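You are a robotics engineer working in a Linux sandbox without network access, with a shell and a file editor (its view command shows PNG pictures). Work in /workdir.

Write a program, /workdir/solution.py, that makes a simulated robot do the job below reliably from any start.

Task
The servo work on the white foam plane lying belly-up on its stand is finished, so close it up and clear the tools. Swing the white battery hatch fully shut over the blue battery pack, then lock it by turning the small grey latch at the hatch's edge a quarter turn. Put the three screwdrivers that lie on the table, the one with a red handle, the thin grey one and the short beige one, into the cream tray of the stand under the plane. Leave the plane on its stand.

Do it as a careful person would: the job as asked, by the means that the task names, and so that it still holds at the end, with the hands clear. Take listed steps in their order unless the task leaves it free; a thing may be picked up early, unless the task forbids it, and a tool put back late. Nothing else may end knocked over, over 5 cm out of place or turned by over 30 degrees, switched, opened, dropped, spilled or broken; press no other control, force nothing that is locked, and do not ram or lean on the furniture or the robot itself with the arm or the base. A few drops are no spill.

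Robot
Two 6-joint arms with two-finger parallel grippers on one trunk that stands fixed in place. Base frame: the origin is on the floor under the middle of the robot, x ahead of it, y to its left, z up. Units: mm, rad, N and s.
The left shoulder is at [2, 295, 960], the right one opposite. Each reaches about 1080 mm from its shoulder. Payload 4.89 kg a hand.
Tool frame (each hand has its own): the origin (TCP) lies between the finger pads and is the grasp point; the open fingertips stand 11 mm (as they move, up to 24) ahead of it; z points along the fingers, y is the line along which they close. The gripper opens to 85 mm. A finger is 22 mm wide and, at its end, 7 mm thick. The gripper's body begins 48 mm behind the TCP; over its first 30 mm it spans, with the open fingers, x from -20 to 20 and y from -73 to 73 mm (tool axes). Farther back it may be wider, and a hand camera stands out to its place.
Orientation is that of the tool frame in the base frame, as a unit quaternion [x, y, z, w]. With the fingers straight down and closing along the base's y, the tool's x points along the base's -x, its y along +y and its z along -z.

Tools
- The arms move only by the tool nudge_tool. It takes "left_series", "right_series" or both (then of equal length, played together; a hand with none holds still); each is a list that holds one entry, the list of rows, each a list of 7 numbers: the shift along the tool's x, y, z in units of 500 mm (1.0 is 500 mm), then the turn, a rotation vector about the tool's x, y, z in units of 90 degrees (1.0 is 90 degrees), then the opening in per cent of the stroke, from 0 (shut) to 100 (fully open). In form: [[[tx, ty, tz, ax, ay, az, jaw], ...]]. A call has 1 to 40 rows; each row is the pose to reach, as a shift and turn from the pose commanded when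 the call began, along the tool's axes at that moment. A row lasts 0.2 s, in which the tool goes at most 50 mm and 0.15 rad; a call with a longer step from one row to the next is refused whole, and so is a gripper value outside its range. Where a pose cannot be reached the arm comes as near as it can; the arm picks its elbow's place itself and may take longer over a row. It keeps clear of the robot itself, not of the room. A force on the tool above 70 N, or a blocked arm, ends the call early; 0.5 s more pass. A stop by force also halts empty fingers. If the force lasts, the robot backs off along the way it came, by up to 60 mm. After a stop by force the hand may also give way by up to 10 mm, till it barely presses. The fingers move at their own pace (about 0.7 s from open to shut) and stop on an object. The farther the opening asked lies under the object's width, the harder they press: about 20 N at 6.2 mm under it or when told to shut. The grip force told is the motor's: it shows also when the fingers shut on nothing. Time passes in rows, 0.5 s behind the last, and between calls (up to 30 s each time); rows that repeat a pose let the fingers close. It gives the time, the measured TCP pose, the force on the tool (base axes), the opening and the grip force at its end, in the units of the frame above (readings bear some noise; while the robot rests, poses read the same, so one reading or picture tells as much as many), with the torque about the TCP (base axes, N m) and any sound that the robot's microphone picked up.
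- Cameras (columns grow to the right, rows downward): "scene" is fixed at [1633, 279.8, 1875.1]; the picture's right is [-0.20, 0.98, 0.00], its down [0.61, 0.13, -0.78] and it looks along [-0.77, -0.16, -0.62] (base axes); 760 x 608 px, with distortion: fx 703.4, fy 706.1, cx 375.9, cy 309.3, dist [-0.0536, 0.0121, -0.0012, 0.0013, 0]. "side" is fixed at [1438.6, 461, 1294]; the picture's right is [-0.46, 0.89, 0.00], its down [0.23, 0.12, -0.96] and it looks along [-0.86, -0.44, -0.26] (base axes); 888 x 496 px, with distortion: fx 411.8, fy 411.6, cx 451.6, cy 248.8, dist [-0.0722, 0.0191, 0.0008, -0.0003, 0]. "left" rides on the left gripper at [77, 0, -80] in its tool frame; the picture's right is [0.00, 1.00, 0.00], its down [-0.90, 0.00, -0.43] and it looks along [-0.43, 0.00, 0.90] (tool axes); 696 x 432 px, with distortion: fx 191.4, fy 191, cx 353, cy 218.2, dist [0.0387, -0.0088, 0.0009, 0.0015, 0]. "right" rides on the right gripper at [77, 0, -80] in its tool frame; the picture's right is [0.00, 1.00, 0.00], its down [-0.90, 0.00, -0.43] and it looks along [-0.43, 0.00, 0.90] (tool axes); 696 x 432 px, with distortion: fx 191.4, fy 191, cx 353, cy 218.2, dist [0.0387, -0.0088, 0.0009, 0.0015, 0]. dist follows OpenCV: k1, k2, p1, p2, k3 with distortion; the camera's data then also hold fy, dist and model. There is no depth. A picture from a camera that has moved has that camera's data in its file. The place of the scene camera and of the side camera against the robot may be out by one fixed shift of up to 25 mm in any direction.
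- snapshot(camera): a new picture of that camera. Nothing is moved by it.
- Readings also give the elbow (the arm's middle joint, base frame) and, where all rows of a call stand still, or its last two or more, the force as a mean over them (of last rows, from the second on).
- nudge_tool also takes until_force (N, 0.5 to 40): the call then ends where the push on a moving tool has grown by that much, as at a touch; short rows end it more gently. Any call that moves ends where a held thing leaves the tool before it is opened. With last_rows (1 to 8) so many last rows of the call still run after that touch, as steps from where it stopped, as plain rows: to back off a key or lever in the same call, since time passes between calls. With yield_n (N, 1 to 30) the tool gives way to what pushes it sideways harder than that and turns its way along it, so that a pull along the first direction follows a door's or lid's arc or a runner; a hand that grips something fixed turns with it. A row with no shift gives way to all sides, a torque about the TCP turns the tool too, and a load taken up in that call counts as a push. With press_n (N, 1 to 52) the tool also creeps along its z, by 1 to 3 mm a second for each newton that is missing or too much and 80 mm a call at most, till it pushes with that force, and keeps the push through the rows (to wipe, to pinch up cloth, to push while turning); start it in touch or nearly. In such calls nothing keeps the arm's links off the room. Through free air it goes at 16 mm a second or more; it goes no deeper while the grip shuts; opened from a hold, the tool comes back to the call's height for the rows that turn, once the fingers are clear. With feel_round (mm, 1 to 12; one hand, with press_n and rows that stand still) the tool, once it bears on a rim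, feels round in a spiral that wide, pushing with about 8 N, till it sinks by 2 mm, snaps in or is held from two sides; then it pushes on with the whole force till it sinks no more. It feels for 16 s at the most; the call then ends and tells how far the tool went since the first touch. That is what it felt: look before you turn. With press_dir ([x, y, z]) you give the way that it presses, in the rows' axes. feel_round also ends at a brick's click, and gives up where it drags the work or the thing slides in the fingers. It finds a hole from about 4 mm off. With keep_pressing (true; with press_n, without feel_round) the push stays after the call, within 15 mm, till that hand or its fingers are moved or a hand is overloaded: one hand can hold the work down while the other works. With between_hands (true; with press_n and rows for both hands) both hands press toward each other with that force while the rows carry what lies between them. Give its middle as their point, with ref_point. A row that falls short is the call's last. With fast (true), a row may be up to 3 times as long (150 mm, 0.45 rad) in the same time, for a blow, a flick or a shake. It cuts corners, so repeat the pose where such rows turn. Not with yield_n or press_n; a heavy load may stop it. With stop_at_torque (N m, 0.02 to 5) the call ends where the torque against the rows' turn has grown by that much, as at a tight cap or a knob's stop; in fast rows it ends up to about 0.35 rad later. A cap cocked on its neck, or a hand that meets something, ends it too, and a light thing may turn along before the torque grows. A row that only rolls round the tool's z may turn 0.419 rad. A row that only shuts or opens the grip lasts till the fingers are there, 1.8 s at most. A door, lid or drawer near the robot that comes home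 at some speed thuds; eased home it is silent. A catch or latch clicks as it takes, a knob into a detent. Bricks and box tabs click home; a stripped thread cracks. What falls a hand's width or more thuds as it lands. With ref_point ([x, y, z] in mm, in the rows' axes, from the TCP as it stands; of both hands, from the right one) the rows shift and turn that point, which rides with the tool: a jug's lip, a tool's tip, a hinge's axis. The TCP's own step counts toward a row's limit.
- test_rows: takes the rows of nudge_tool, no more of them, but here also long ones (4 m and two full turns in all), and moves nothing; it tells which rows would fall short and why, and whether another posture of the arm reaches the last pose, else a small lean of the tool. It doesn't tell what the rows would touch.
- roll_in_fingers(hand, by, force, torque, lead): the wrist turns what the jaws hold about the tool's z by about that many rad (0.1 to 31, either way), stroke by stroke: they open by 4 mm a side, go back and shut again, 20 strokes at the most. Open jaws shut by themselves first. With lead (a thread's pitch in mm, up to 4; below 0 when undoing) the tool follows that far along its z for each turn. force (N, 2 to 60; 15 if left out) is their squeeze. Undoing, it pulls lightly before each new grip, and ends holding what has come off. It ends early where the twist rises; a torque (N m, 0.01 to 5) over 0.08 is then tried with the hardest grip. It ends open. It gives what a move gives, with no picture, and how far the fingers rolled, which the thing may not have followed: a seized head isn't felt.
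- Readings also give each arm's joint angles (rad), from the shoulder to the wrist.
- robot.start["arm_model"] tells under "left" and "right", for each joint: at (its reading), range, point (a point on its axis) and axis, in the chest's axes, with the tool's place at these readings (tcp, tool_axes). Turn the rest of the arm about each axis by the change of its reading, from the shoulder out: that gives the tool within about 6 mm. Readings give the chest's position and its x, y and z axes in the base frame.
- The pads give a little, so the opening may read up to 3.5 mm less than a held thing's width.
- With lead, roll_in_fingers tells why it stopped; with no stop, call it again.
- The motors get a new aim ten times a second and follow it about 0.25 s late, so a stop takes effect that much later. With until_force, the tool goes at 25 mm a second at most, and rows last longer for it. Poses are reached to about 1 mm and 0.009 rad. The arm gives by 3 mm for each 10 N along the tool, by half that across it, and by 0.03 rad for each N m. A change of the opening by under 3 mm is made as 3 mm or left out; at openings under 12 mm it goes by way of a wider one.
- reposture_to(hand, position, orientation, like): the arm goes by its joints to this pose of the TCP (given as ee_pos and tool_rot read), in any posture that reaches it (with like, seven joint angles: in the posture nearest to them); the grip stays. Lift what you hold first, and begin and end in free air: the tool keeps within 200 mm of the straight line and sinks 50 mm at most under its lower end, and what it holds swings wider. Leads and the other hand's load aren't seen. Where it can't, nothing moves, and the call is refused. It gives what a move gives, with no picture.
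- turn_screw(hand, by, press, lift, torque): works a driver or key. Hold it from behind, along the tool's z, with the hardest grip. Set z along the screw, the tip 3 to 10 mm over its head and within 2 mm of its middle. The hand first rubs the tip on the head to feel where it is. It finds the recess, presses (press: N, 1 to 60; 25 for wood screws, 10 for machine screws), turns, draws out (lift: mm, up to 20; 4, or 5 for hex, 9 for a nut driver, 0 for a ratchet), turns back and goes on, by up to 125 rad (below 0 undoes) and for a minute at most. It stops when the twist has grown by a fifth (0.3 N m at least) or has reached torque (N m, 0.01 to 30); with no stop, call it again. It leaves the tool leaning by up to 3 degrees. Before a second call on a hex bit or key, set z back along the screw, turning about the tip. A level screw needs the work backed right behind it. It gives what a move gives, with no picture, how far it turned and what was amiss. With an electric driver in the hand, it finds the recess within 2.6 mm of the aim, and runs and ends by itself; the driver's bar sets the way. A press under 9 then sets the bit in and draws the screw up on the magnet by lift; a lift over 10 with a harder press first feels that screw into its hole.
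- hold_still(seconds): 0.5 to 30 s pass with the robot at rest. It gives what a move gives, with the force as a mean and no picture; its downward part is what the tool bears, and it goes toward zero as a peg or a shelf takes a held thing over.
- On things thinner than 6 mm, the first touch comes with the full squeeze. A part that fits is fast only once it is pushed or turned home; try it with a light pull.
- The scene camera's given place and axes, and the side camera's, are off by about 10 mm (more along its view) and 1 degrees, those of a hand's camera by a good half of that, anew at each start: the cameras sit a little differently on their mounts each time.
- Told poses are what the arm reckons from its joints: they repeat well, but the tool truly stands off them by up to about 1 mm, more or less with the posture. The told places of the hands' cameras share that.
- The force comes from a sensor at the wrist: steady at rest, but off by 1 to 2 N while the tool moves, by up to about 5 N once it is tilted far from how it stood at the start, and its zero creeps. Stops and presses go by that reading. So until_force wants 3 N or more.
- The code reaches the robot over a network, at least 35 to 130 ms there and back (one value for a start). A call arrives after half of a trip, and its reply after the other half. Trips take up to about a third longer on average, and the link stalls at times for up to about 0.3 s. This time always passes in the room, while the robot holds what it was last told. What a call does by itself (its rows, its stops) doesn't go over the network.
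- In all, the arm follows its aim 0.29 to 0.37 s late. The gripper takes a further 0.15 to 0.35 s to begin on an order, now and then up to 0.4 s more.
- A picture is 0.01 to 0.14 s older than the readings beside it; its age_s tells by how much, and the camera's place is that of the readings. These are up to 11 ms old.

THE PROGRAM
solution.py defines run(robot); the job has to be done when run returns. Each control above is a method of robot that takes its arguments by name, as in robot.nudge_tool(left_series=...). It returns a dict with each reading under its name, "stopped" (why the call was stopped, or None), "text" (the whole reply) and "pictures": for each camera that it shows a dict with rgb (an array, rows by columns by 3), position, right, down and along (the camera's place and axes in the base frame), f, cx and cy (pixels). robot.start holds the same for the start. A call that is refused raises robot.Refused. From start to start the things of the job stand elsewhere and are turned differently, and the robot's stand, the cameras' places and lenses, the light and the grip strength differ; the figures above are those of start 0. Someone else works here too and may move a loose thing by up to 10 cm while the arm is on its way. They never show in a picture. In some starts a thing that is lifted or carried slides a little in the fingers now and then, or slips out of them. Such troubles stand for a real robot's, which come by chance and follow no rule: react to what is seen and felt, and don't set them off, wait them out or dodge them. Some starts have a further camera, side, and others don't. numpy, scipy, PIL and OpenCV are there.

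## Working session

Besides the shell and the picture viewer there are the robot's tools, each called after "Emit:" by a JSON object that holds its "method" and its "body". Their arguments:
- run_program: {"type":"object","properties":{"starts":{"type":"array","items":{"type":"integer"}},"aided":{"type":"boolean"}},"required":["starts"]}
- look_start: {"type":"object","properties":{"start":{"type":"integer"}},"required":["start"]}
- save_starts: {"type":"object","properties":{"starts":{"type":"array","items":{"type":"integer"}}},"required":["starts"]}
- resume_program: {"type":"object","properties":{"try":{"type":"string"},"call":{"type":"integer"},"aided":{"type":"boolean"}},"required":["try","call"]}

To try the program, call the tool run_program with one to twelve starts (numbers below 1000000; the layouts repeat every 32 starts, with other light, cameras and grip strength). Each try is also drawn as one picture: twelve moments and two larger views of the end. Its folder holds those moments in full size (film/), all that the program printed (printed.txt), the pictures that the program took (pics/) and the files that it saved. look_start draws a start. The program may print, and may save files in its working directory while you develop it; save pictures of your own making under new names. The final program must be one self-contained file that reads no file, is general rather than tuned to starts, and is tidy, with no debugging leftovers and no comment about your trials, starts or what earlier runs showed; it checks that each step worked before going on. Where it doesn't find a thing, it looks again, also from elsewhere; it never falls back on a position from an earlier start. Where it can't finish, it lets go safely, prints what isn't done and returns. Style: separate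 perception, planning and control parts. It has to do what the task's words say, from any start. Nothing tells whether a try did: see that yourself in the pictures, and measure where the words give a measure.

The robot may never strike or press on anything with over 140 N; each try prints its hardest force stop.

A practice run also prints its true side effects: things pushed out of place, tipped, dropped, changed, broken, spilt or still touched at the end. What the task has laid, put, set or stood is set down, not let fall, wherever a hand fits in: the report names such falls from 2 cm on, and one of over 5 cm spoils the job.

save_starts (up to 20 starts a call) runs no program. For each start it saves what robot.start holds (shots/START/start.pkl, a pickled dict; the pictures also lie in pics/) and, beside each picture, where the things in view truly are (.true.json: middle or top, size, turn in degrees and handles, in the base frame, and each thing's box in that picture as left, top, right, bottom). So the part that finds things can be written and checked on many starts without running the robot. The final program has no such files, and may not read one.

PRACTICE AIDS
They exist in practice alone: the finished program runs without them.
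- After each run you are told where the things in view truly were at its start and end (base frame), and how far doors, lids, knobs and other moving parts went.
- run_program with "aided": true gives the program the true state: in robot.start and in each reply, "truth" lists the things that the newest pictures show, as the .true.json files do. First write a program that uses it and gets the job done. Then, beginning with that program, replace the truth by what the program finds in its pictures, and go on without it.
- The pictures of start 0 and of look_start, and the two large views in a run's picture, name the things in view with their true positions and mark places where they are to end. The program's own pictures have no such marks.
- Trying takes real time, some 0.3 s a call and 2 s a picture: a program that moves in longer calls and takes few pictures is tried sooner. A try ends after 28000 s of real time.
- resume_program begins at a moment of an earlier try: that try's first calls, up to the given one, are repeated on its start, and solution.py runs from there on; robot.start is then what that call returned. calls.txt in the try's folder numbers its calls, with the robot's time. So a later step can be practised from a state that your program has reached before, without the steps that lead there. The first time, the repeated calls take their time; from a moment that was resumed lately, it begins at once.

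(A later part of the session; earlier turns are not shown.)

View /tmp/m616.png

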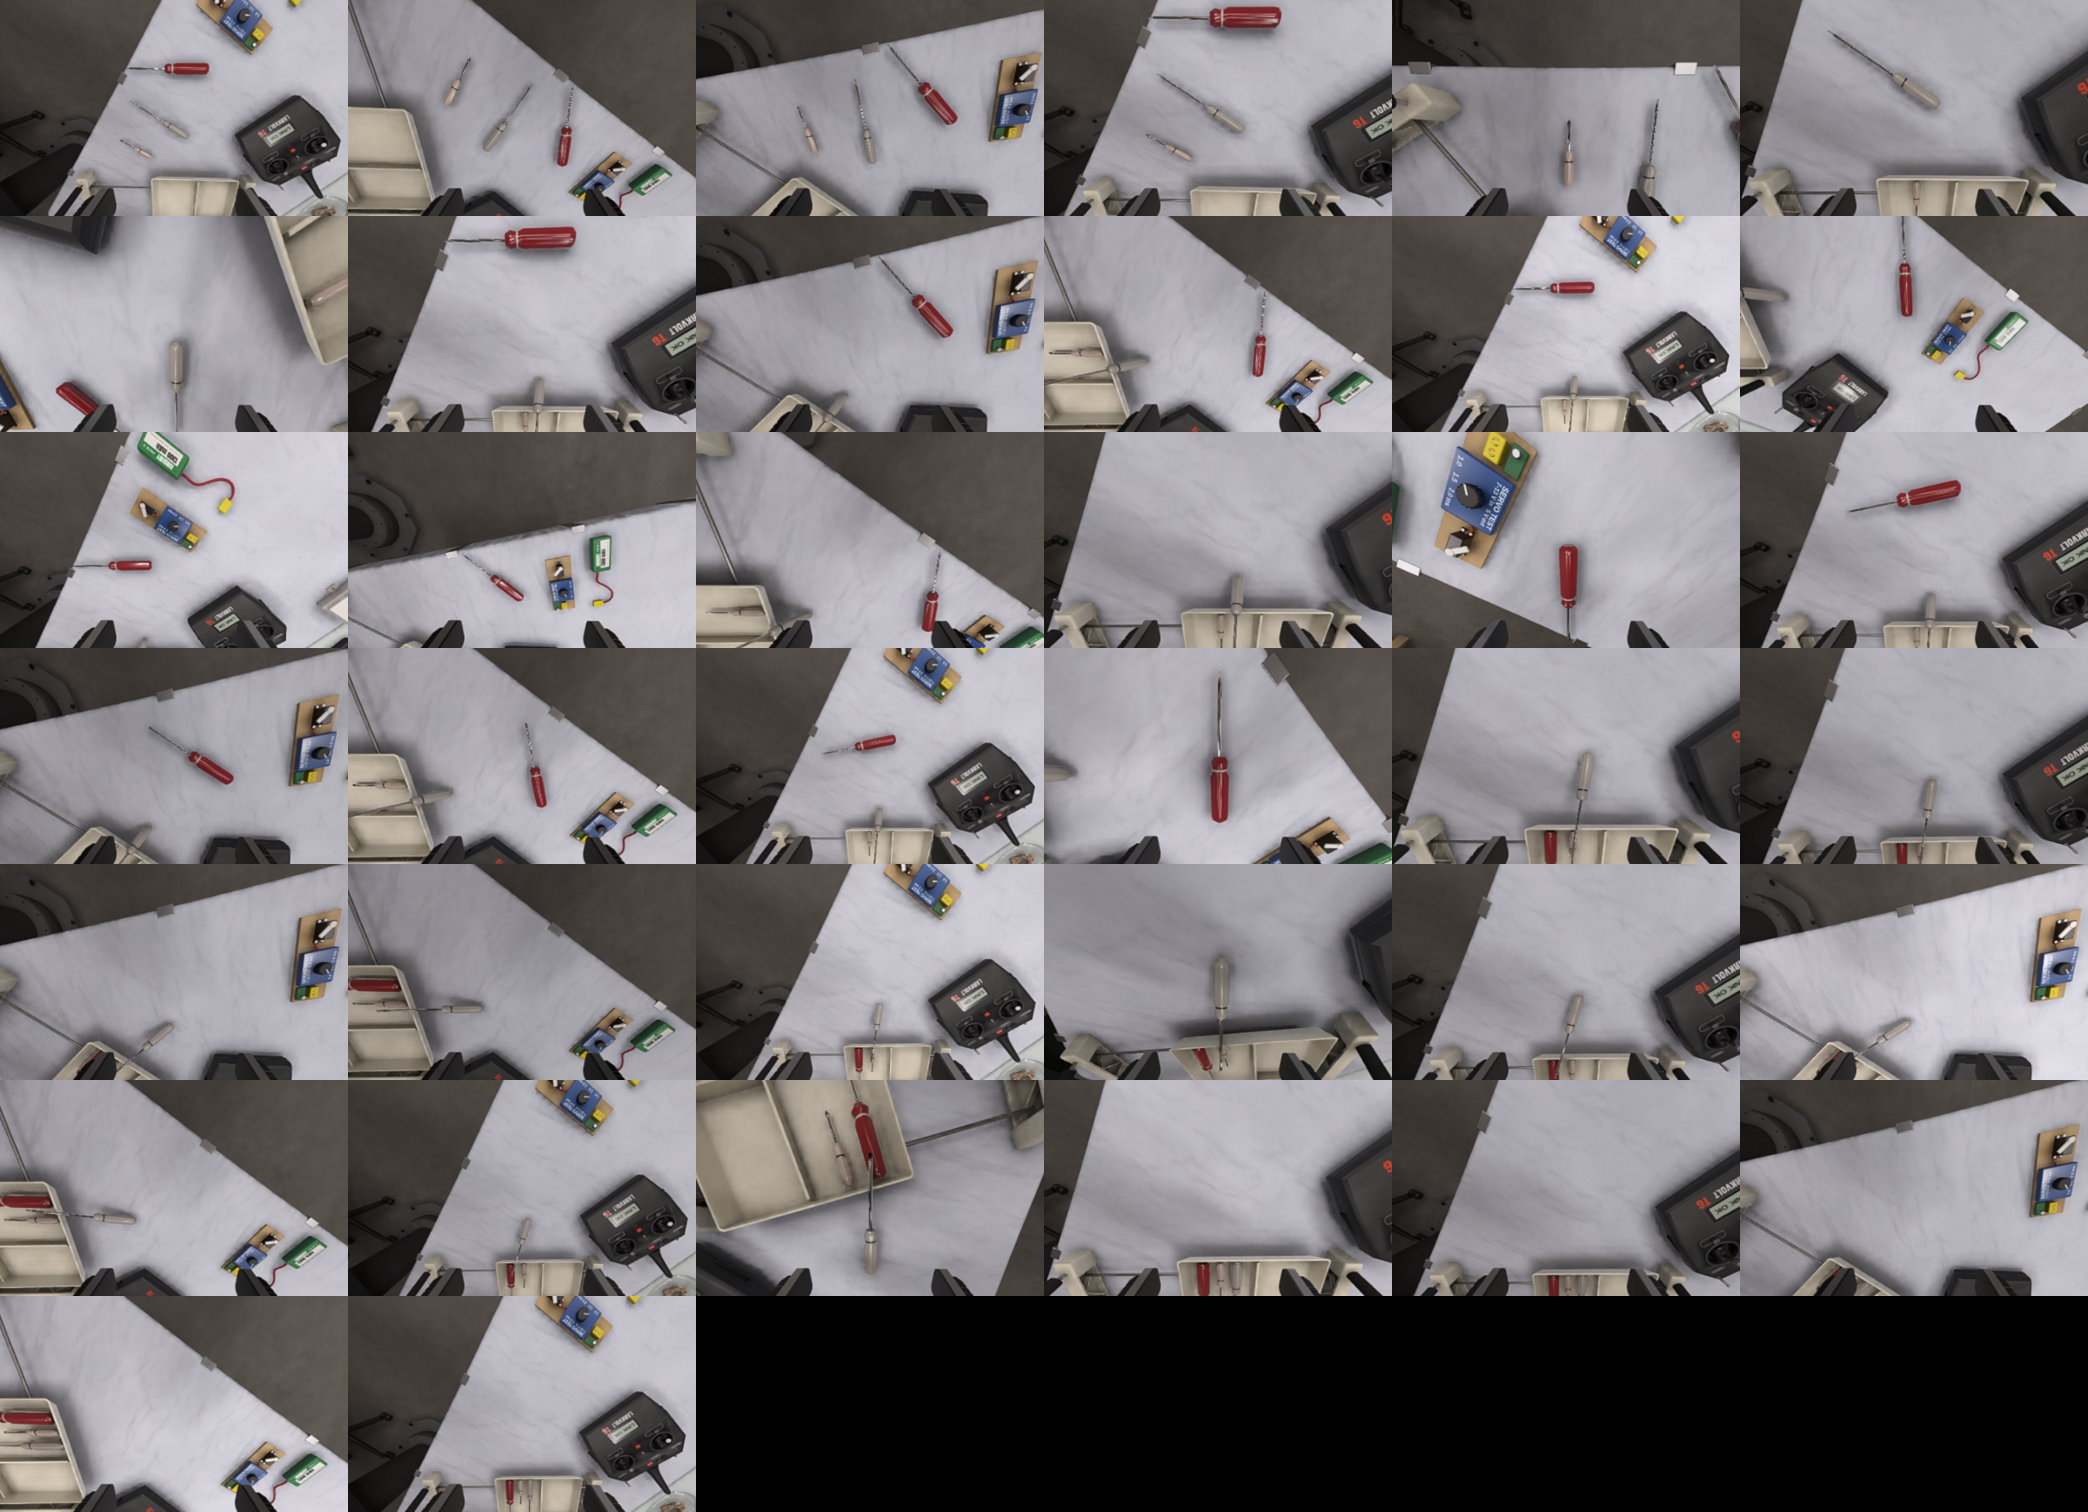

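Emit:
{"method": "run_program", "body": {"starts": [1007,1028,1063,1098,1133,1168,1203,1238,1273,1308,1343,1359]}}

```text
start 1007: the program ran to its end; ended at 231 s after 107 calls; force stops 0; side effects: none; picture: runs/022_start1007/film.png
truly, at the start (base frame, mm): battery hatch middle [721.0, -140.0, 1166.0], turned to 80.0 degrees (shut 0.0, open 165.0); hatch latch middle [650.0, -86.0, 1131.0], turned to 90.0 degrees (shut 0.0, open 90.0); flat screwdriver middle [779.0, 285.0, 770.0], turned -34.0 degrees; parts tray middle [741.0, -72.0, 797.0], turned 168.0 degrees; fine screwdriver middle [716.0, 232.0, 768.0], turned 135.0 degrees; pocket screwdriver middle [640.0, 166.0, 766.0], turned 135.0 degrees; left main wheel middle [603.0, -210.0, 1194.0], turned to -0.2 degrees (shut 0.0, open 360.0); elevator link adjuster middle [246.0, -55.0, 1092.0], turned to 360.0 degrees (shut 0.0, open 1080.0); right main wheel middle [646.0, 38.0, 1200.0], turned to -0.2 degrees (shut 0.0, open 360.0); elevator middle [209.0, -11.0, 1068.0], turned to 3.0 degrees (shut 0.0, open 30.0); rudder link adjuster middle [255.0, 10.0, 1033.0], turned to -360.0 degrees (shut 0.0, open 1080.0); rudder middle [181.0, -3.0, 976.0], turned to -3.0 degrees (shut 0.0, open 35.0); foam trainer plane middle [589.0, -76.0, 1037.0], turned 170.0 degrees; battery strap middle [692.0, -115.0, 1086.0], its own corners [[696.0, -130.0, 1064.0], [680.0, -127.0, 1065.0], [688.0, -88.0, 1090.0], [704.0, -91.0, 1089.0]], 79% lying open; battery pack middle [694.0, -108.0, 1074.0], turned 170.0 degrees
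truly, at the end (base frame, mm): battery hatch middle [726.0, -101.0, 1121.0], turned to -0.0 degrees (shut 0.0, open 165.0); hatch latch middle [652.0, -90.0, 1131.0], turned to 0.5 degrees (shut 0.0, open 90.0); flat screwdriver middle [679.0, 0.0, 798.0], turned -101.0 degrees; parts tray middle [741.0, -71.0, 797.0], turned 168.0 degrees; fine screwdriver middle [730.0, -8.0, 797.0], turned -101.0 degrees; pocket screwdriver middle [707.0, 18.0, 795.0], turned -100.0 degrees; left main wheel middle [602.0, -211.0, 1193.0], turned to -0.1 degrees (shut 0.0, open 360.0); right main wheel middle [646.0, 37.0, 1200.0], turned to -0.1 degrees (shut 0.0, open 360.0); elevator trim slider middle [942.0, 111.0, 815.0], slid to 0.0 (shut -9.0, open 9.0); foam trainer plane middle [589.0, -76.0, 1037.0], turned 170.0 degrees; elevator stick middle [960.0, 80.0, 831.0], turned to -0.0 degrees (shut 0.0, open 25.0); servo tester knob middle [890.0, 390.0, 785.0], turned to -120.0 degrees (shut -120.0, open 120.0); servo horn middle [849.0, 424.0, 788.0], turned to -45.0 degrees (shut 0.0, open 60.0); transmitter power switch middle [984.0, 124.0, 814.0], slid to 11.0 (shut 0.0, open 11.0); battery lead middle [767.0, -120.0, 1089.0]; servo tester middle [884.0, 396.0, 773.0], turned 135.0 degrees
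truly, parts that move: battery hatch turns from 0 (shut) to 165 (open) degrees: 80 at the start, -0 to 80 on the way, -0 at the end; hatch latch turns from 0 (shut) to 90 (open) degrees: 90 at the start, 0.5 to 90 on the way, 0.5 at the end; left main wheel turns from 0 (shut) to 360 (open) degrees: -0.2 at the start, -0.2 to -0.1 on the way, -0.1 at the end; elevator link adjuster turns from 0 (shut) to 1080 (open) degrees: 360 at the start, 360 to 360 on the way, 360 at the end; right main wheel turns from 0 (shut) to 360 (open) degrees: -0.2 at the start, -0.2 to -0.1 on the way, -0.1 at the end; elevator turns from 0 (shut) to 30 (open) degrees: 3 at the start, 3 to 3.4 on the way, 3.4 at the end; rudder link adjuster turns from 0 (shut) to 1080 (open) degrees: -360 at the start, -360 to -360 on the way, -360 at the end; rudder turns from 0 (shut) to 35 (open) degrees: -3 at the start, -3 to -3 on the way, -3 at the end
The hatch is shut and locked, and the three screwdrivers lie in the tray.

start 1028: the program ran to its end; ended at 243 s after 109 calls; force stops 0; side effects: none; picture: runs/022_start1028/film.png
truly, at the start (base frame, mm): battery hatch middle [721.0, -140.0, 1166.0], turned to 80.0 degrees (shut 0.0, open 165.0); hatch latch middle [650.0, -86.0, 1131.0], turned to 90.0 degrees (shut 0.0, open 90.0); flat screwdriver middle [871.0, 311.0, 770.0], turned -56.0 degrees; parts tray middle [741.0, -72.0, 797.0], turned 168.0 degrees; fine screwdriver middle [716.0, 232.0, 768.0], turned 135.0 degrees; pocket screwdriver middle [640.0, 166.0, 766.0], turned 135.0 degrees; right main wheel middle [646.0, 38.0, 1200.0], turned to -0.2 degrees (shut 0.0, open 360.0); elevator link adjuster middle [246.0, -55.0, 1092.0], turned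 to 360.0 degrees (shut 0.0, open 1080.0); elevator middle [209.0, -11.0, 1068.0], turned to 3.0 degrees (shut 0.0, open 30.0)
truly, at the end (base frame, mm): battery hatch middle [726.0, -101.0, 1121.0], turned to -0.0 degrees (shut 0.0, open 165.0); hatch latch middle [653.0, -90.0, 1131.0], turned to 0.5 degrees (shut 0.0, open 90.0); flat screwdriver middle [676.0, 0.0, 798.0], turned -102.0 degrees; parts tray middle [739.0, -70.0, 797.0], turned 169.0 degrees; fine screwdriver middle [723.0, -6.0, 797.0], turned -102.0 degrees; pocket screwdriver middle [705.0, 17.0, 795.0], turned -105.0 degrees; left main wheel middle [603.0, -211.0, 1193.0], turned to -0.0 degrees (shut 0.0, open 360.0); right main wheel middle [646.0, 37.0, 1200.0], turned to -0.0 degrees (shut 0.0, open 360.0); elevator trim slider middle [942.0, 111.0, 815.0], slid to 0.0 (shut -9.0, open 9.0); foam trainer plane middle [589.0, -76.0, 1037.0], turned 170.0 degrees; elevator stick middle [960.0, 80.0, 831.0], turned to -0.0 degrees (shut 0.0, open 25.0); servo tester knob middle [890.0, 390.0, 785.0], turned to -120.0 degrees (shut -120.0, open 120.0); servo horn middle [849.0, 424.0, 788.0], turned to -45.0 degrees (shut 0.0, open 60.0); transmitter power switch middle [984.0, 124.0, 814.0], slid to 11.0 (shut 0.0, open 11.0); servo tester middle [884.0, 396.0, 773.0], turned 135.0 degrees; aileron gimbal middle [960.0, 80.0, 802.0], turned to 0.0 degrees (shut 0.0, open 25.0)
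truly, parts that move: battery hatch turns from 0 (shut) to 165 (open) degrees: 80 at the start, -0 to 80 on the way, -0 at the end; hatch latch turns from 0 (shut) to 90 (open) degrees: 90 at the start, 0.5 to 90 on the way, 0.5 at the end; right main wheel turns from 0 (shut) to 360 (open) degrees: -0.2 at the start, -0.2 to -0 on the way, -0 at the end; elevator link adjuster turns from 0 (shut) to 1080 (open) degrees: 360 at the start, 360 to 360 on the way, 360 at the end; elevator turns from 0 (shut) to 30 (open) degrees: 3 at the start, 3 to 3.4 on the way, 3.4 at the end; left main wheel turns from 0 (shut) to 360 (open) degrees: -0.2 at the start, -0.2 to -0 on the way, -0 at the end; nose wheel turns from 0 (shut) to 360 (open) degrees: -0.2 at the start, -0.2 to -0.1 on the way, -0.1 at the end; nose gear turns from 0 (shut) to 40 (open) degrees: 0 at the start, 0 to 0 on the way, 0 at the end
The hatch is shut and locked, and the three screwdrivers lie in the tray.

start 1063: the program ran to its end; ended at 259 s after 126 calls; force stops 0; side effects: none; picture: runs/022_start1063/film.png
truly, at the start (base frame, mm): battery hatch middle [686.0, -105.0, 1166.0], turned to 80.0 degrees (shut 0.0, open 165.0); hatch latch middle [615.0, -51.0, 1131.0], turned to 90.0 degrees (shut 0.0, open 90.0); flat screwdriver middle [774.0, 302.0, 770.0], turned -12.0 degrees; parts tray middle [705.0, -36.0, 797.0], turned 168.0 degrees; fine screwdriver middle [681.0, 267.0, 768.0], turned 135.0 degrees; pocket screwdriver middle [605.0, 202.0, 766.0], turned 135.0 degrees; right main wheel middle [611.0, 73.0, 1200.0], turned to -0.2 degrees (shut 0.0, open 360.0); elevator link adjuster middle [211.0, -20.0, 1092.0], turned to 360.0 degrees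 (shut 0.0, open 1080.0); elevator middle [173.0, 25.0, 1068.0], turned to 3.0 degrees (shut 0.0, open 30.0); rudder link adjuster middle [219.0, 45.0, 1033.0], turned to -360.0 degrees (shut 0.0, open 1080.0)
truly, at the end (base frame, mm): battery hatch middle [691.0, -65.0, 1121.0], turned to -0.0 degrees (shut 0.0, open 165.0); hatch latch middle [617.0, -55.0, 1131.0], turned to 0.7 degrees (shut 0.0, open 90.0); flat screwdriver middle [644.0, 34.0, 798.0], turned -101.0 degrees; parts tray middle [703.0, -36.0, 797.0], turned 169.0 degrees; fine screwdriver middle [690.0, 28.0, 797.0], turned -101.0 degrees; pocket screwdriver middle [679.0, 54.0, 795.0], turned 72.0 degrees; left main wheel middle [568.0, -176.0, 1193.0], turned to -0.1 degrees (shut 0.0, open 360.0); right main wheel middle [611.0, 73.0, 1200.0], turned to -0.1 degrees (shut 0.0, open 360.0); elevator trim slider middle [907.0, 146.0, 815.0], slid to 0.0 (shut -9.0, open 9.0); foam trainer plane middle [554.0, -41.0, 1037.0], turned 170.0 degrees; elevator stick middle [925.0, 115.0, 831.0], turned to -0.0 degrees (shut 0.0, open 25.0); servo tester knob middle [855.0, 425.0, 785.0], turned to -120.0 degrees (shut -120.0, open 120.0); servo horn middle [813.0, 459.0, 788.0], turned to -45.0 degrees (shut 0.0, open 60.0); transmitter power switch middle [949.0, 159.0, 814.0], slid to 11.0 (shut 0.0, open 11.0); servo tester middle [849.0, 431.0, 773.0], turned 135.0 degrees; aileron gimbal middle [925.0, 115.0, 802.0], turned to 0.0 degrees (shut 0.0, open 25.0)
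truly, parts that move: battery hatch turns from 0 (shut) to 165 (open) degrees: 80 at the start, -0 to 80 on the way, -0 at the end; hatch latch turns from 0 (shut) to 90 (open) degrees: 90 at the start, 0.7 to 90 on the way, 0.7 at the end; right main wheel turns from 0 (shut) to 360 (open) degrees: -0.2 at the start, -0.2 to -0.1 on the way, -0.1 at the end; elevator link adjuster turns from 0 (shut) to 1080 (open) degrees: 360 at the start, 360 to 360 on the way, 360 at the end; elevator turns from 0 (shut) to 30 (open) degrees: 3 at the start, 3 to 3.4 on the way, 3.4 at the end; rudder link adjuster turns from 0 (shut) to 1080 (open) degrees: -360 at the start, -360 to -360 on the way, -360 at the end; left main wheel turns from 0 (shut) to 360 (open) degrees: -0.2 at the start, -0.2 to -0.1 on the way, -0.1 at the end; nose wheel turns from 0 (shut) to 360 (open) degrees: -0.2 at the start, -0.2 to -0.1 on the way, -0.1 at the end
The hatch is shut and locked, and the three screwdrivers lie in the tray.

start 1098: the program ran to its end; ended at 238 s after 108 calls; force stops 0; side effects: none; picture: runs/022_start1098/film.png
truly, at the start (base frame, mm): battery hatch middle [686.0, -105.0, 1166.0], turned to 80.0 degrees (shut 0.0, open 165.0); hatch latch middle [615.0, -51.0, 1131.0], turned to 90.0 degrees (shut 0.0, open 90.0); flat screwdriver middle [740.0, 365.0, 770.0], turned 3.0 degrees; parts tray middle [705.0, -36.0, 797.0], turned 168.0 degrees; fine screwdriver middle [681.0, 267.0, 768.0], turned 135.0 degrees; pocket screwdriver middle [605.0, 202.0, 766.0], turned 135.0 degrees; left main wheel middle [567.0, -175.0, 1194.0], turned to -0.2 degrees (shut 0.0, open 360.0); elevator link adjuster middle [211.0, -20.0,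 1092.0], turned to 360.0 degrees (shut 0.0, open 1080.0); right main wheel middle [611.0, 73.0, 1200.0], turned to -0.2 degrees (shut 0.0, open 360.0); elevator middle [173.0, 25.0, 1068.0], turned to 3.0 degrees (shut 0.0, open 30.0); rudder link adjuster middle [219.0, 45.0, 1033.0], turned to -360.0 degrees (shut 0.0, open 1080.0); foam trainer plane middle [554.0, -41.0, 1037.0], turned 170.0 degrees; battery strap middle [656.0, -80.0, 1086.0], its own corners [[661.0, -94.0, 1064.0], [645.0, -92.0, 1065.0], [653.0, -53.0, 1090.0], [669.0, -56.0, 1089.0]], 79% lying open; battery pack middle [659.0, -72.0, 1074.0], turned 170.0 degrees
truly, at the end (base frame, mm): battery hatch middle [691.0, -65.0, 1121.0], turned to -0.0 degrees (shut 0.0, open 165.0); hatch latch middle [617.0, -54.0, 1131.0], turned to 0.4 degrees (shut 0.0, open 90.0); flat screwdriver middle [644.0, 35.0, 798.0], turned -102.0 degrees; parts tray middle [706.0, -36.0, 797.0], turned 168.0 degrees; fine screwdriver middle [694.0, 27.0, 797.0], turned -102.0 degrees; pocket screwdriver middle [675.0, 61.0, 795.0], turned -100.0 degrees; left main wheel middle [568.0, -175.0, 1193.0], turned to -0.1 degrees (shut 0.0, open 360.0); right main wheel middle [611.0, 73.0, 1200.0], turned to -0.1 degrees (shut 0.0, open 360.0); elevator trim slider middle [907.0, 146.0, 815.0], slid to 0.0 (shut -9.0, open 9.0); foam trainer plane middle [554.0, -41.0, 1037.0], turned 170.0 degrees; elevator stick middle [925.0, 115.0, 831.0], turned to -0.0 degrees (shut 0.0, open 25.0); servo tester knob middle [855.0, 425.0, 785.0], turned to -120.0 degrees (shut -120.0, open 120.0); servo horn middle [813.0, 459.0, 788.0], turned to -45.0 degrees (shut 0.0, open 60.0); transmitter power switch middle [949.0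, 159.0, 814.0], slid to 11.0 (shut 0.0, open 11.0); servo tester middle [849.0, 431.0, 773.0], turned 135.0 degrees; aileron gimbal middle [925.0, 115.0, 802.0], turned to 0.0 degrees (shut 0.0, open 25.0)
truly, parts that move: battery hatch turns from 0 (shut) to 165 (open) degrees: 80 at the start, -0 to 80 on the way, -0 at the end; hatch latch turns from 0 (shut) to 90 (open) degrees: 90 at the start, 0.4 to 90 on the way, 0.4 at the end; left main wheel turns from 0 (shut) to 360 (open) degrees: -0.2 at the start, -0.2 to -0.1 on the way, -0.1 at the end; elevator link adjuster turns from 0 (shut) to 1080 (open) degrees: 360 at the start, 360 to 360 on the way, 360 at the end; right main wheel turns from 0 (shut) to 360 (open) degrees: -0.2 at the start, -0.2 to -0.1 on the way, -0.1 at the end; elevator turns from 0 (shut) to 30 (open) degrees: 3 at the start, 3 to 3.4 on the way, 3.4 at the end; rudder link adjuster turns from 0 (shut) to 1080 (open) degrees: -360 at the start, -360 to -360 on the way, -360 at the end; nose wheel turns from 0 (shut) to 360 (open) degrees: -0.2 at the start, -0.2 to -0.1 on the way, -0.1 at the end
The hatch is shut and locked, and the three screwdrivers lie in the tray.

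start 1133: the program ran to its end; ended at 286 s after 129 calls; force stops 0; side effects: none; picture: runs/022_start1133/film.png
truly, at the start (base frame, mm): battery hatch middle [721.0, -140.0, 1166.0], turned to 80.0 degrees (shut 0.0, open 165.0); hatch latch middle [650.0, -86.0, 1131.0], turned to 90.0 degrees (shut 0.0, open 90.0); flat screwdriver middle [933.0, 307.0, 770.0], turned -137.0 degrees; parts tray middle [741.0, -72.0, 797.0], turned 168.0 degrees; fine screwdriver middle [716.0, 232.0, 768.0], turned 135.0 degrees; pocket screwdriver middle [640.0, 166.0, 766.0], turned 135.0 degrees; elevator link adjuster middle [246.0, -55.0, 1092.0], turned to 360.0 degrees (shut 0.0, open 1080.0); left main wheel middle [603.0, -210.0, 1194.0], turned to -0.2 degrees (shut 0.0, open 360.0); elevator middle [209.0, -11.0, 1068.0], turned to 3.0 degrees (shut 0.0, open 30.0); rudder link adjuster middle [255.0, 10.0, 1033.0], turned to -360.0 degrees (shut 0.0, open 1080.0); right main wheel middle [646.0, 38.0, 1200.0], turned to -0.2 degrees (shut 0.0, open 360.0); foam trainer plane middle [589.0, -76.0, 1037.0], turned 170.0 degrees; battery strap middle [692.0, -115.0, 1086.0], its own corners [[696.0, -130.0, 1064.0], [680.0, -127.0, 1065.0], [688.0, -88.0, 1090.0], [704.0, -91.0, 1089.0]], 79% lying open; rudder middle [181.0, -3.0, 976.0], turned to -3.0 degrees (shut 0.0, open 35.0); battery pack middle [694.0, -108.0, 1074.0], turned 170.0 degrees
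truly, at the end (base frame, mm): battery hatch middle [726.0, -100.0, 1121.0], turned to -0.0 degrees (shut 0.0, open 165.0); hatch latch middle [652.0, -90.0, 1131.0], turned to 0.3 degrees (shut 0.0, open 90.0); flat screwdriver middle [676.0, -3.0, 798.0], turned -101.0 degrees; parts tray middle [739.0, -70.0, 797.0], turned 169.0 degrees; fine screwdriver middle [727.0, -7.0, 797.0], turned -100.0 degrees; pocket screwdriver middle [712.0, 18.0, 795.0], turned -100.0 degrees; left main wheel middle [603.0, -210.0, 1193.0], turned to -0.1 degrees (shut 0.0, open 360.0); right main wheel middle [646.0, 38.0, 1200.0], turned to -0.1 degrees (shut 0.0, open 360.0); elevator trim slider middle [942.0, 111.0, 815.0], slid to 0.0 (shut -9.0, open 9.0); foam trainer plane middle [589.0, -76.0, 1037.0], turned 170.0 degrees; elevator stick middle [960.0, 80.0, 831.0], turned to -0.0 degrees (shut 0.0, open 25.0); servo tester knob middle [890.0, 390.0, 785.0], turned to -120.0 degrees (shut -120.0, open 120.0); servo horn middle [849.0, 424.0, 788.0], turned to -45.0 degrees (shut 0.0, open 60.0); transmitter power switch middle [984.0, 124.0, 814.0], slid to 11.0 (shut 0.0, open 11.0); servo tester middle [884.0, 396.0, 773.0], turned 135.0 degrees; aileron gimbal middle [960.0, 80.0, 802.0], turned to 0.0 degrees (shut 0.0, open 25.0)
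truly, parts that move: battery hatch turns from 0 (shut) to 165 (open) degrees: 80 at the start, -0 to 80 on the way, -0 at the end; hatch latch turns from 0 (shut) to 90 (open) degrees: 90 at the start, 0.3 to 90 on the way, 0.3 at the end; elevator link adjuster turns from 0 (shut) to 1080 (open) degrees: 360 at the start, 360 to 360 on the way, 360 at the end; left main wheel turns from 0 (shut) to 360 (open) degrees: -0.2 at the start, -0.2 to -0.1 on the way, -0.1 at the end; elevator turns from 0 (shut) to 30 (open) degrees: 3 at the start, 3 to 3.4 on the way, 3.4 at the end; rudder link adjuster turns from 0 (shut) to 1080 (open) degrees: -360 at the start, -360 to -360 on the way, -360 at the end; right main wheel turns from 0 (shut) to 360 (open) degrees: -0.2 at the start, -0.2 to -0.1 on the way, -0.1 at the end; rudder turns from 0 (shut) to 35 (open) degrees: -3 at the start, -3 to -3 on the way, -3 at the end
The hatch is shut and locked, and the three screwdrivers lie in the tray.

start 1168: the program ran to its end; ended at 243 s after 109 calls; force stops 0; side effects: none; picture: runs/022_start1168/film.png
truly, at the start (base frame, mm): battery hatch middle [721.0, -140.0, 1166.0], turned to 80.0 degrees (shut 0.0, open 165.0); hatch latch middle [650.0, -86.0, 1131.0], turned to 90.0 degrees (shut 0.0, open 90.0); flat screwdriver middle [833.0, 347.0, 770.0], turned 152.0 degrees; parts tray middle [741.0, -72.0, 797.0], turned 168.0 degrees; fine screwdriver middle [716.0, 232.0, 768.0], turned 135.0 degrees; pocket screwdriver middle [640.0, 166.0, 766.0], turned 135.0 degrees; left main wheel middle [603.0, -210.0, 1194.0], turned to -0.2 degrees (shut 0.0, open 360.0); elevator link adjuster middle [246.0, -55.0, 1092.0], turned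 to 360.0 degrees (shut 0.0, open 1080.0); elevator middle [209.0, -11.0, 1068.0], turned to 3.0 degrees (shut 0.0, open 30.0); rudder link adjuster middle [255.0, 10.0, 1033.0], turned to -360.0 degrees (shut 0.0, open 1080.0); right main wheel middle [646.0, 38.0, 1200.0], turned to -0.2 degrees (shut 0.0, open 360.0); rudder middle [181.0, -3.0, 976.0], turned to -3.0 degrees (shut 0.0, open 35.0); foam trainer plane middle [589.0, -76.0, 1037.0], turned 170.0 degrees; battery strap middle [692.0, -115.0, 1086.0], its own corners [[696.0, -130.0, 1064.0], [680.0, -127.0, 1065.0], [688.0, -88.0, 1090.0], [704.0, -91.0, 1089.0]], 79% lying open; battery pack middle [694.0, -108.0, 1074.0], turned 170.0 degrees
truly, at the end (base frame, mm): battery hatch middle [727.0, -100.0, 1121.0], turned to -0.0 degrees (shut 0.0, open 165.0); hatch latch middle [653.0, -90.0, 1131.0], turned to 0.2 degrees (shut 0.0, open 90.0); flat screwdriver middle [680.0, 0.0, 798.0], turned -101.0 degrees; parts tray middle [740.0, -71.0, 797.0], turned 169.0 degrees; fine screwdriver middle [729.0, -8.0, 797.0], turned -101.0 degrees; pocket screwdriver middle [714.0, 15.0, 795.0], turned -104.0 degrees; left main wheel middle [603.0, -211.0, 1193.0], turned to -0.1 degrees (shut 0.0, open 360.0); right main wheel middle [646.0, 38.0, 1200.0], turned to -0.1 degrees (shut 0.0, open 360.0); elevator trim slider middle [942.0, 111.0, 815.0], slid to 0.0 (shut -9.0, open 9.0); foam trainer plane middle [589.0, -76.0, 1037.0], turned 170.0 degrees; elevator stick middle [960.0, 80.0, 831.0], turned to -0.0 degrees (shut 0.0, open 25.0); servo tester knob middle [890.0, 390.0, 785.0], turned to -120.0 degrees (shut -120.0, open 120.0); servo horn middle [849.0, 424.0, 788.0], turned to -45.0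 degrees (shut 0.0, open 60.0); transmitter power switch middle [984.0, 124.0, 814.0], slid to 11.0 (shut 0.0, open 11.0); servo tester middle [884.0, 396.0, 773.0], turned 135.0 degrees; aileron gimbal middle [960.0, 80.0, 802.0], turned to 0.0 degrees (shut 0.0, open 25.0)
truly, parts that move: battery hatch turns from 0 (shut) to 165 (open) degrees: 80 at the start, -0 to 80 on the way, -0 at the end; hatch latch turns from 0 (shut) to 90 (open) degrees: 90 at the start, 0.2 to 90 on the way, 0.2 at the end; left main wheel turns from 0 (shut) to 360 (open) degrees: -0.2 at the start, -0.2 to -0.1 on the way, -0.1 at the end; elevator link adjuster turns from 0 (shut) to 1080 (open) degrees: 360 at the start, 360 to 360 on the way, 360 at the end; elevator turns from 0 (shut) to 30 (open) degrees: 3 at the start, 3 to 3.4 on the way, 3.4 at the end; rudder link adjuster turns from 0 (shut) to 1080 (open) degrees: -360 at the start, -360 to -360 on the way, -360 at the end; right main wheel turns from 0 (shut) to 360 (open) degrees: -0.2 at the start, -0.2 to -0.1 on the way, -0.1 at the end; rudder turns from 0 (shut) to 35 (open) degrees: -3 at the start, -3 to -3 on the way, -3 at the end
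The hatch is shut and locked, and the three screwdrivers lie in the tray.

start 1203: the program ran to its end; ended at 272 s after 128 calls; force stops 0; side effects: none; picture: runs/022_start1203/film.png
truly, at the start (base frame, mm): battery hatch middle [721.0, -140.0, 1166.0], turned to 80.0 degrees (shut 0.0, open 165.0); hatch latch middle [650.0, -86.0, 1131.0], turned to 90.0 degrees (shut 0.0, open 90.0); flat screwdriver middle [751.0, 318.0, 770.0], turned -49.0 degrees; parts tray middle [741.0, -72.0, 797.0], turned 168.0 degrees; fine screwdriver middle [716.0, 232.0, 768.0], turned 135.0 degrees; pocket screwdriver middle [640.0, 166.0, 766.0], turned 135.0 degrees; elevator link adjuster middle [246.0, -55.0, 1092.0], turned to 360.0 degrees (shut 0.0, open 1080.0); elevator middle [209.0, -11.0, 1068.0], turned to 3.0 degrees (shut 0.0, open 30.0); rudder link adjuster middle [255.0, 10.0, 1033.0], turned to -360.0 degrees (shut 0.0, open 1080.0); right main wheel middle [646.0, 38.0, 1200.0], turned to -0.2 degrees (shut 0.0, open 360.0); rudder middle [181.0, -3.0, 976.0], turned to -3.0 degrees (shut 0.0, open 35.0)
truly, at the end (base frame, mm): battery hatch middle [726.0, -100.0, 1121.0], turned to -0.0 degrees (shut 0.0, open 165.0); hatch latch middle [652.0, -90.0, 1131.0], turned to 0.0 degrees (shut 0.0, open 90.0); flat screwdriver middle [681.0, -1.0, 798.0], turned -101.0 degrees; parts tray middle [738.0, -71.0, 797.0], turned 169.0 degrees; fine screwdriver middle [726.0, -7.0, 797.0], turned -101.0 degrees; pocket screwdriver middle [709.0, 15.0, 795.0], turned -103.0 degrees; left main wheel middle [603.0, -211.0, 1193.0], turned to -0.1 degrees (shut 0.0, open 360.0); right main wheel middle [646.0, 38.0, 1200.0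], turned to -0.1 degrees (shut 0.0, open 360.0); elevator trim slider middle [942.0, 111.0, 815.0], slid to 0.0 (shut -9.0, open 9.0); foam trainer plane middle [589.0, -76.0, 1037.0], turned 170.0 degrees; elevator stick middle [960.0, 80.0, 831.0], turned to -0.0 degrees (shut 0.0, open 25.0); servo tester knob middle [890.0, 390.0, 785.0], turned to -120.0 degrees (shut -120.0, open 120.0); servo horn middle [849.0, 424.0, 788.0], turned to -45.0 degrees (shut 0.0, open 60.0); transmitter power switch middle [984.0, 124.0, 814.0], slid to 11.0 (shut 0.0, open 11.0); servo tester middle [884.0, 396.0, 773.0], turned 135.0 degrees; aileron gimbal middle [960.0, 80.0, 802.0], turned to 0.0 degrees (shut 0.0, open 25.0)
truly, parts that move: battery hatch turns from 0 (shut) to 165 (open) degrees: 80 at the start, -0 to 80 on the way, -0 at the end; hatch latch turns from 0 (shut) to 90 (open) degrees: 90 at the start, 0 to 90 on the way, 0 at the end; elevator link adjuster turns from 0 (shut) to 1080 (open) degrees: 360 at the start, 360 to 360 on the way, 360 at the end; elevator turns from 0 (shut) to 30 (open) degrees: 3 at the start, 3 to 3.4 on the way, 3.4 at the end; rudder link adjuster turns from 0 (shut) to 1080 (open) degrees: -360 at the start, -360 to -360 on the way, -360 at the end; right main wheel turns from 0 (shut) to 360 (open) degrees: -0.2 at the start, -0.2 to -0.1 on the way, -0.1 at the end; rudder turns from 0 (shut) to 35 (open) degrees: -3 at the start, -3 to -3 on the way, -3 at the end; left main wheel turns from 0 (shut) to 360 (open) degrees: -0.2 at the start, -0.2 to -0.1 on the way, -0.1 at the end
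The hatch is shut and locked, and the three screwdrivers lie in the tray.

start 1238: the program ran to its end; ended at 238 s after 109 calls; force stops 0; side effects: none; picture: runs/022_start1238/film.png
truly, at the start (base frame, mm): battery hatch middle [686.0, -105.0, 1166.0], turned to 80.0 degrees (shut 0.0, open 165.0); hatch latch middle [615.0, -51.0, 1131.0], turned to 90.0 degrees (shut 0.0, open 90.0); flat screwdriver middle [728.0, 383.0, 770.0], turned -114.0 degrees; parts tray middle [705.0, -36.0, 797.0], turned 168.0 degrees; fine screwdriver middle [681.0, 267.0, 768.0], turned 135.0 degrees; pocket screwdriver middle [605.0, 202.0, 766.0], turned 135.0 degrees; left main wheel middle [567.0, -175.0, 1194.0], turned to -0.2 degrees (shut 0.0, open 360.0); right main wheel middle [611.0, 73.0, 1200.0], turned to -0.2 degrees (shut 0.0, open 360.0); elevator link adjuster middle [211.0, -20.0, 1092.0], turned to 360.0 degrees (shut 0.0, open 1080.0); rudder link adjuster middle [219.0, 45.0, 1033.0], turned to -360.0 degrees (shut 0.0, open 1080.0); elevator middle [173.0, 25.0, 1068.0], turned to 3.0 degrees (shut 0.0, open 30.0); foam trainer plane middle [554.0, -41.0, 1037.0], turned 170.0 degrees; battery strap middle [656.0, -80.0, 1086.0], its own corners [[661.0, -94.0, 1064.0], [645.0, -92.0, 1065.0], [653.0, -53.0, 1090.0], [669.0, -56.0, 1089.0]], 79% lying open; battery pack middle [659.0, -72.0, 1074.0], turned 170.0 degrees; rudder middle [146.0, 33.0, 976.0], turned to -3.0 degrees (shut 0.0, open 35.0); battery lead middle [732.0, -85.0, 1089.0]
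truly, at the end (base frame, mm): battery hatch middle [691.0, -65.0, 1121.0], turned to -0.0 degrees (shut 0.0, open 165.0); hatch latch middle [617.0, -54.0, 1131.0], turned to 0.4 degrees (shut 0.0, open 90.0); flat screwdriver middle [649.0, 33.0, 798.0], turned -101.0 degrees; parts tray middle [706.0, -36.0, 797.0], turned 168.0 degrees; fine screwdriver middle [698.0, 27.0, 797.0], turned -101.0 degrees; pocket screwdriver middle [682.0, 59.0, 795.0], turned -100.0 degrees; left main wheel middle [568.0, -175.0, 1193.0], turned to -0.1 degrees (shut 0.0, open 360.0); right main wheel middle [611.0, 73.0, 1200.0], turned to -0.1 degrees (shut 0.0, open 360.0); elevator trim slider middle [907.0, 146.0, 815.0], slid to 0.0 (shut -9.0, open 9.0); foam trainer plane middle [554.0, -41.0, 1037.0], turned 170.0 degrees; elevator stick middle [925.0, 115.0, 831.0], turned to -0.0 degrees (shut 0.0, open 25.0); servo tester knob middle [855.0, 425.0, 785.0], turned to -120.0 degrees (shut -120.0, open 120.0); servo horn middle [813.0, 459.0, 788.0], turned to -45.0 degrees (shut 0.0, open 60.0); transmitter power switch middle [949.0, 159.0, 814.0], slid to 11.0 (shut 0.0, open 11.0); servo tester middle [849.0, 431.0, 773.0], turned 135.0 degrees; aileron gimbal middle [925.0, 115.0, 802.0], turned to 0.0 degrees (shut 0.0, open 25.0)
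truly, parts that move: battery hatch turns from 0 (shut) to 165 (open) degrees: 80 at the start, -0 to 80 on the way, -0 at the end; hatch latch turns from 0 (shut) to 90 (open) degrees: 90 at the start, 0.4 to 90 on the way, 0.4 at the end; left main wheel turns from 0 (shut) to 360 (open) degrees: -0.2 at the start, -0.2 to -0.1 on the way, -0.1 at the end; right main wheel turns from 0 (shut) to 360 (open) degrees: -0.2 at the start, -0.2 to -0.1 on the way, -0.1 at the end; elevator link adjuster turns from 0 (shut) to 1080 (open) degrees: 360 at the start, 360 to 360 on the way, 360 at the end; rudder link adjuster turns from 0 (shut) to 1080 (open) degrees: -360 at the start, -360 to -360 on the way, -360 at the end; elevator turns from 0 (shut) to 30 (open) degrees: 3 at the start, 3 to 3.4 on the way, 3.4 at the end; rudder turns from 0 (shut) to 35 (open) degrees: -3 at the start, -3 to -3 on the way, -3 at the end
The hatch is shut and locked, and the three screwdrivers lie in the tray.

start 1273: the program ran to its end; ended at 238 s after 108 calls; force stops 0; side effects: none; picture: runs/022_start1273/film.png
truly, at the start (base frame, mm): battery hatch middle [721.0, -140.0, 1166.0], turned to 80.0 degrees (shut 0.0, open 165.0); hatch latch middle [650.0, -86.0, 1131.0], turned to 90.0 degrees (shut 0.0, open 90.0); flat screwdriver middle [764.0, 324.0, 770.0], turned -78.0 degrees; parts tray middle [741.0, -72.0, 797.0], turned 168.0 degrees; fine screwdriver middle [716.0, 232.0, 768.0], turned 135.0 degrees; pocket screwdriver middle [640.0, 166.0, 766.0], turned 135.0 degrees; elevator middle [209.0, -11.0, 1068.0], turned to 3.0 degrees (shut 0.0, open 30.0); elevator link adjuster middle [246.0, -55.0, 1092.0], turned to 360.0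 degrees (shut 0.0, open 1080.0); right main wheel middle [646.0, 38.0, 1200.0], turned to -0.2 degrees (shut 0.0, open 360.0); rudder middle [181.0, -3.0, 976.0], turned to -3.0 degrees (shut 0.0, open 35.0)
truly, at the end (base frame, mm): battery hatch middle [727.0, -100.0, 1121.0], turned to -0.0 degrees (shut 0.0, open 165.0); hatch latch middle [653.0, -90.0, 1131.0], turned to 0.6 degrees (shut 0.0, open 90.0); flat screwdriver middle [678.0, -1.0, 798.0], turned -102.0 degrees; parts tray middle [740.0, -71.0, 797.0], turned 169.0 degrees; fine screwdriver middle [727.0, -8.0, 797.0], turned -102.0 degrees; pocket screwdriver middle [709.0, 17.0, 795.0], turned -102.0 degrees; left main wheel middle [603.0, -211.0, 1193.0], turned to -0.1 degrees (shut 0.0, open 360.0); right main wheel middle [646.0, 38.0, 1200.0], turned to -0.0 degrees (shut 0.0, open 360.0); elevator trim slider middle [942.0, 111.0, 815.0], slid to 0.0 (shut -9.0, open 9.0); foam trainer plane middle [589.0, -76.0, 1037.0], turned 170.0 degrees; elevator stick middle [960.0, 80.0, 831.0], turned to -0.0 degrees (shut 0.0, open 25.0); servo tester knob middle [890.0, 390.0, 785.0], turned to -120.0 degrees (shut -120.0, open 120.0); servo horn middle [849.0, 424.0, 788.0], turned to -45.0 degrees (shut 0.0, open 60.0); transmitter power switch middle [984.0, 124.0, 814.0], slid to 11.0 (shut 0.0, open 11.0); servo tester middle [884.0, 396.0, 773.0], turned 135.0 degrees; aileron gimbal middle [960.0, 80.0, 802.0], turned to 0.0 degrees (shut 0.0, open 25.0)
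truly, parts that move: battery hatch turns from 0 (shut) to 165 (open) degrees: 80 at the start, -0 to 80 on the way, -0 at the end; hatch latch turns from 0 (shut) to 90 (open) degrees: 90 at the start, 0.6 to 90 on the way, 0.6 at the end; elevator turns from 0 (shut) to 30 (open) degrees: 3 at the start, 3 to 3.4 on the way, 3.4 at the end; elevator link adjuster turns from 0 (shut) to 1080 (open) degrees: 360 at the start, 360 to 360 on the way, 360 at the end; right main wheel turns from 0 (shut) to 360 (open) degrees: -0.2 at the start, -0.2 to -0 on the way, -0 at the end; rudder turns from 0 (shut) to 35 (open) degrees: -3 at the start, -3 to -3 on the way, -3 at the end; left main wheel turns from 0 (shut) to 360 (open) degrees: -0.2 at the start, -0.2 to -0.1 on the way, -0.1 at the end; nose wheel turns from 0 (shut) to 360 (open) degrees: -0.2 at the start, -0.2 to -0.1 on the way, -0.1 at the end
The hatch is shut and locked, and the three screwdrivers lie in the tray.

start 1308: the program ran to its end; ended at 251 s after 109 calls; force stops 0; side effects: none; picture: runs/022_start1308/film.png
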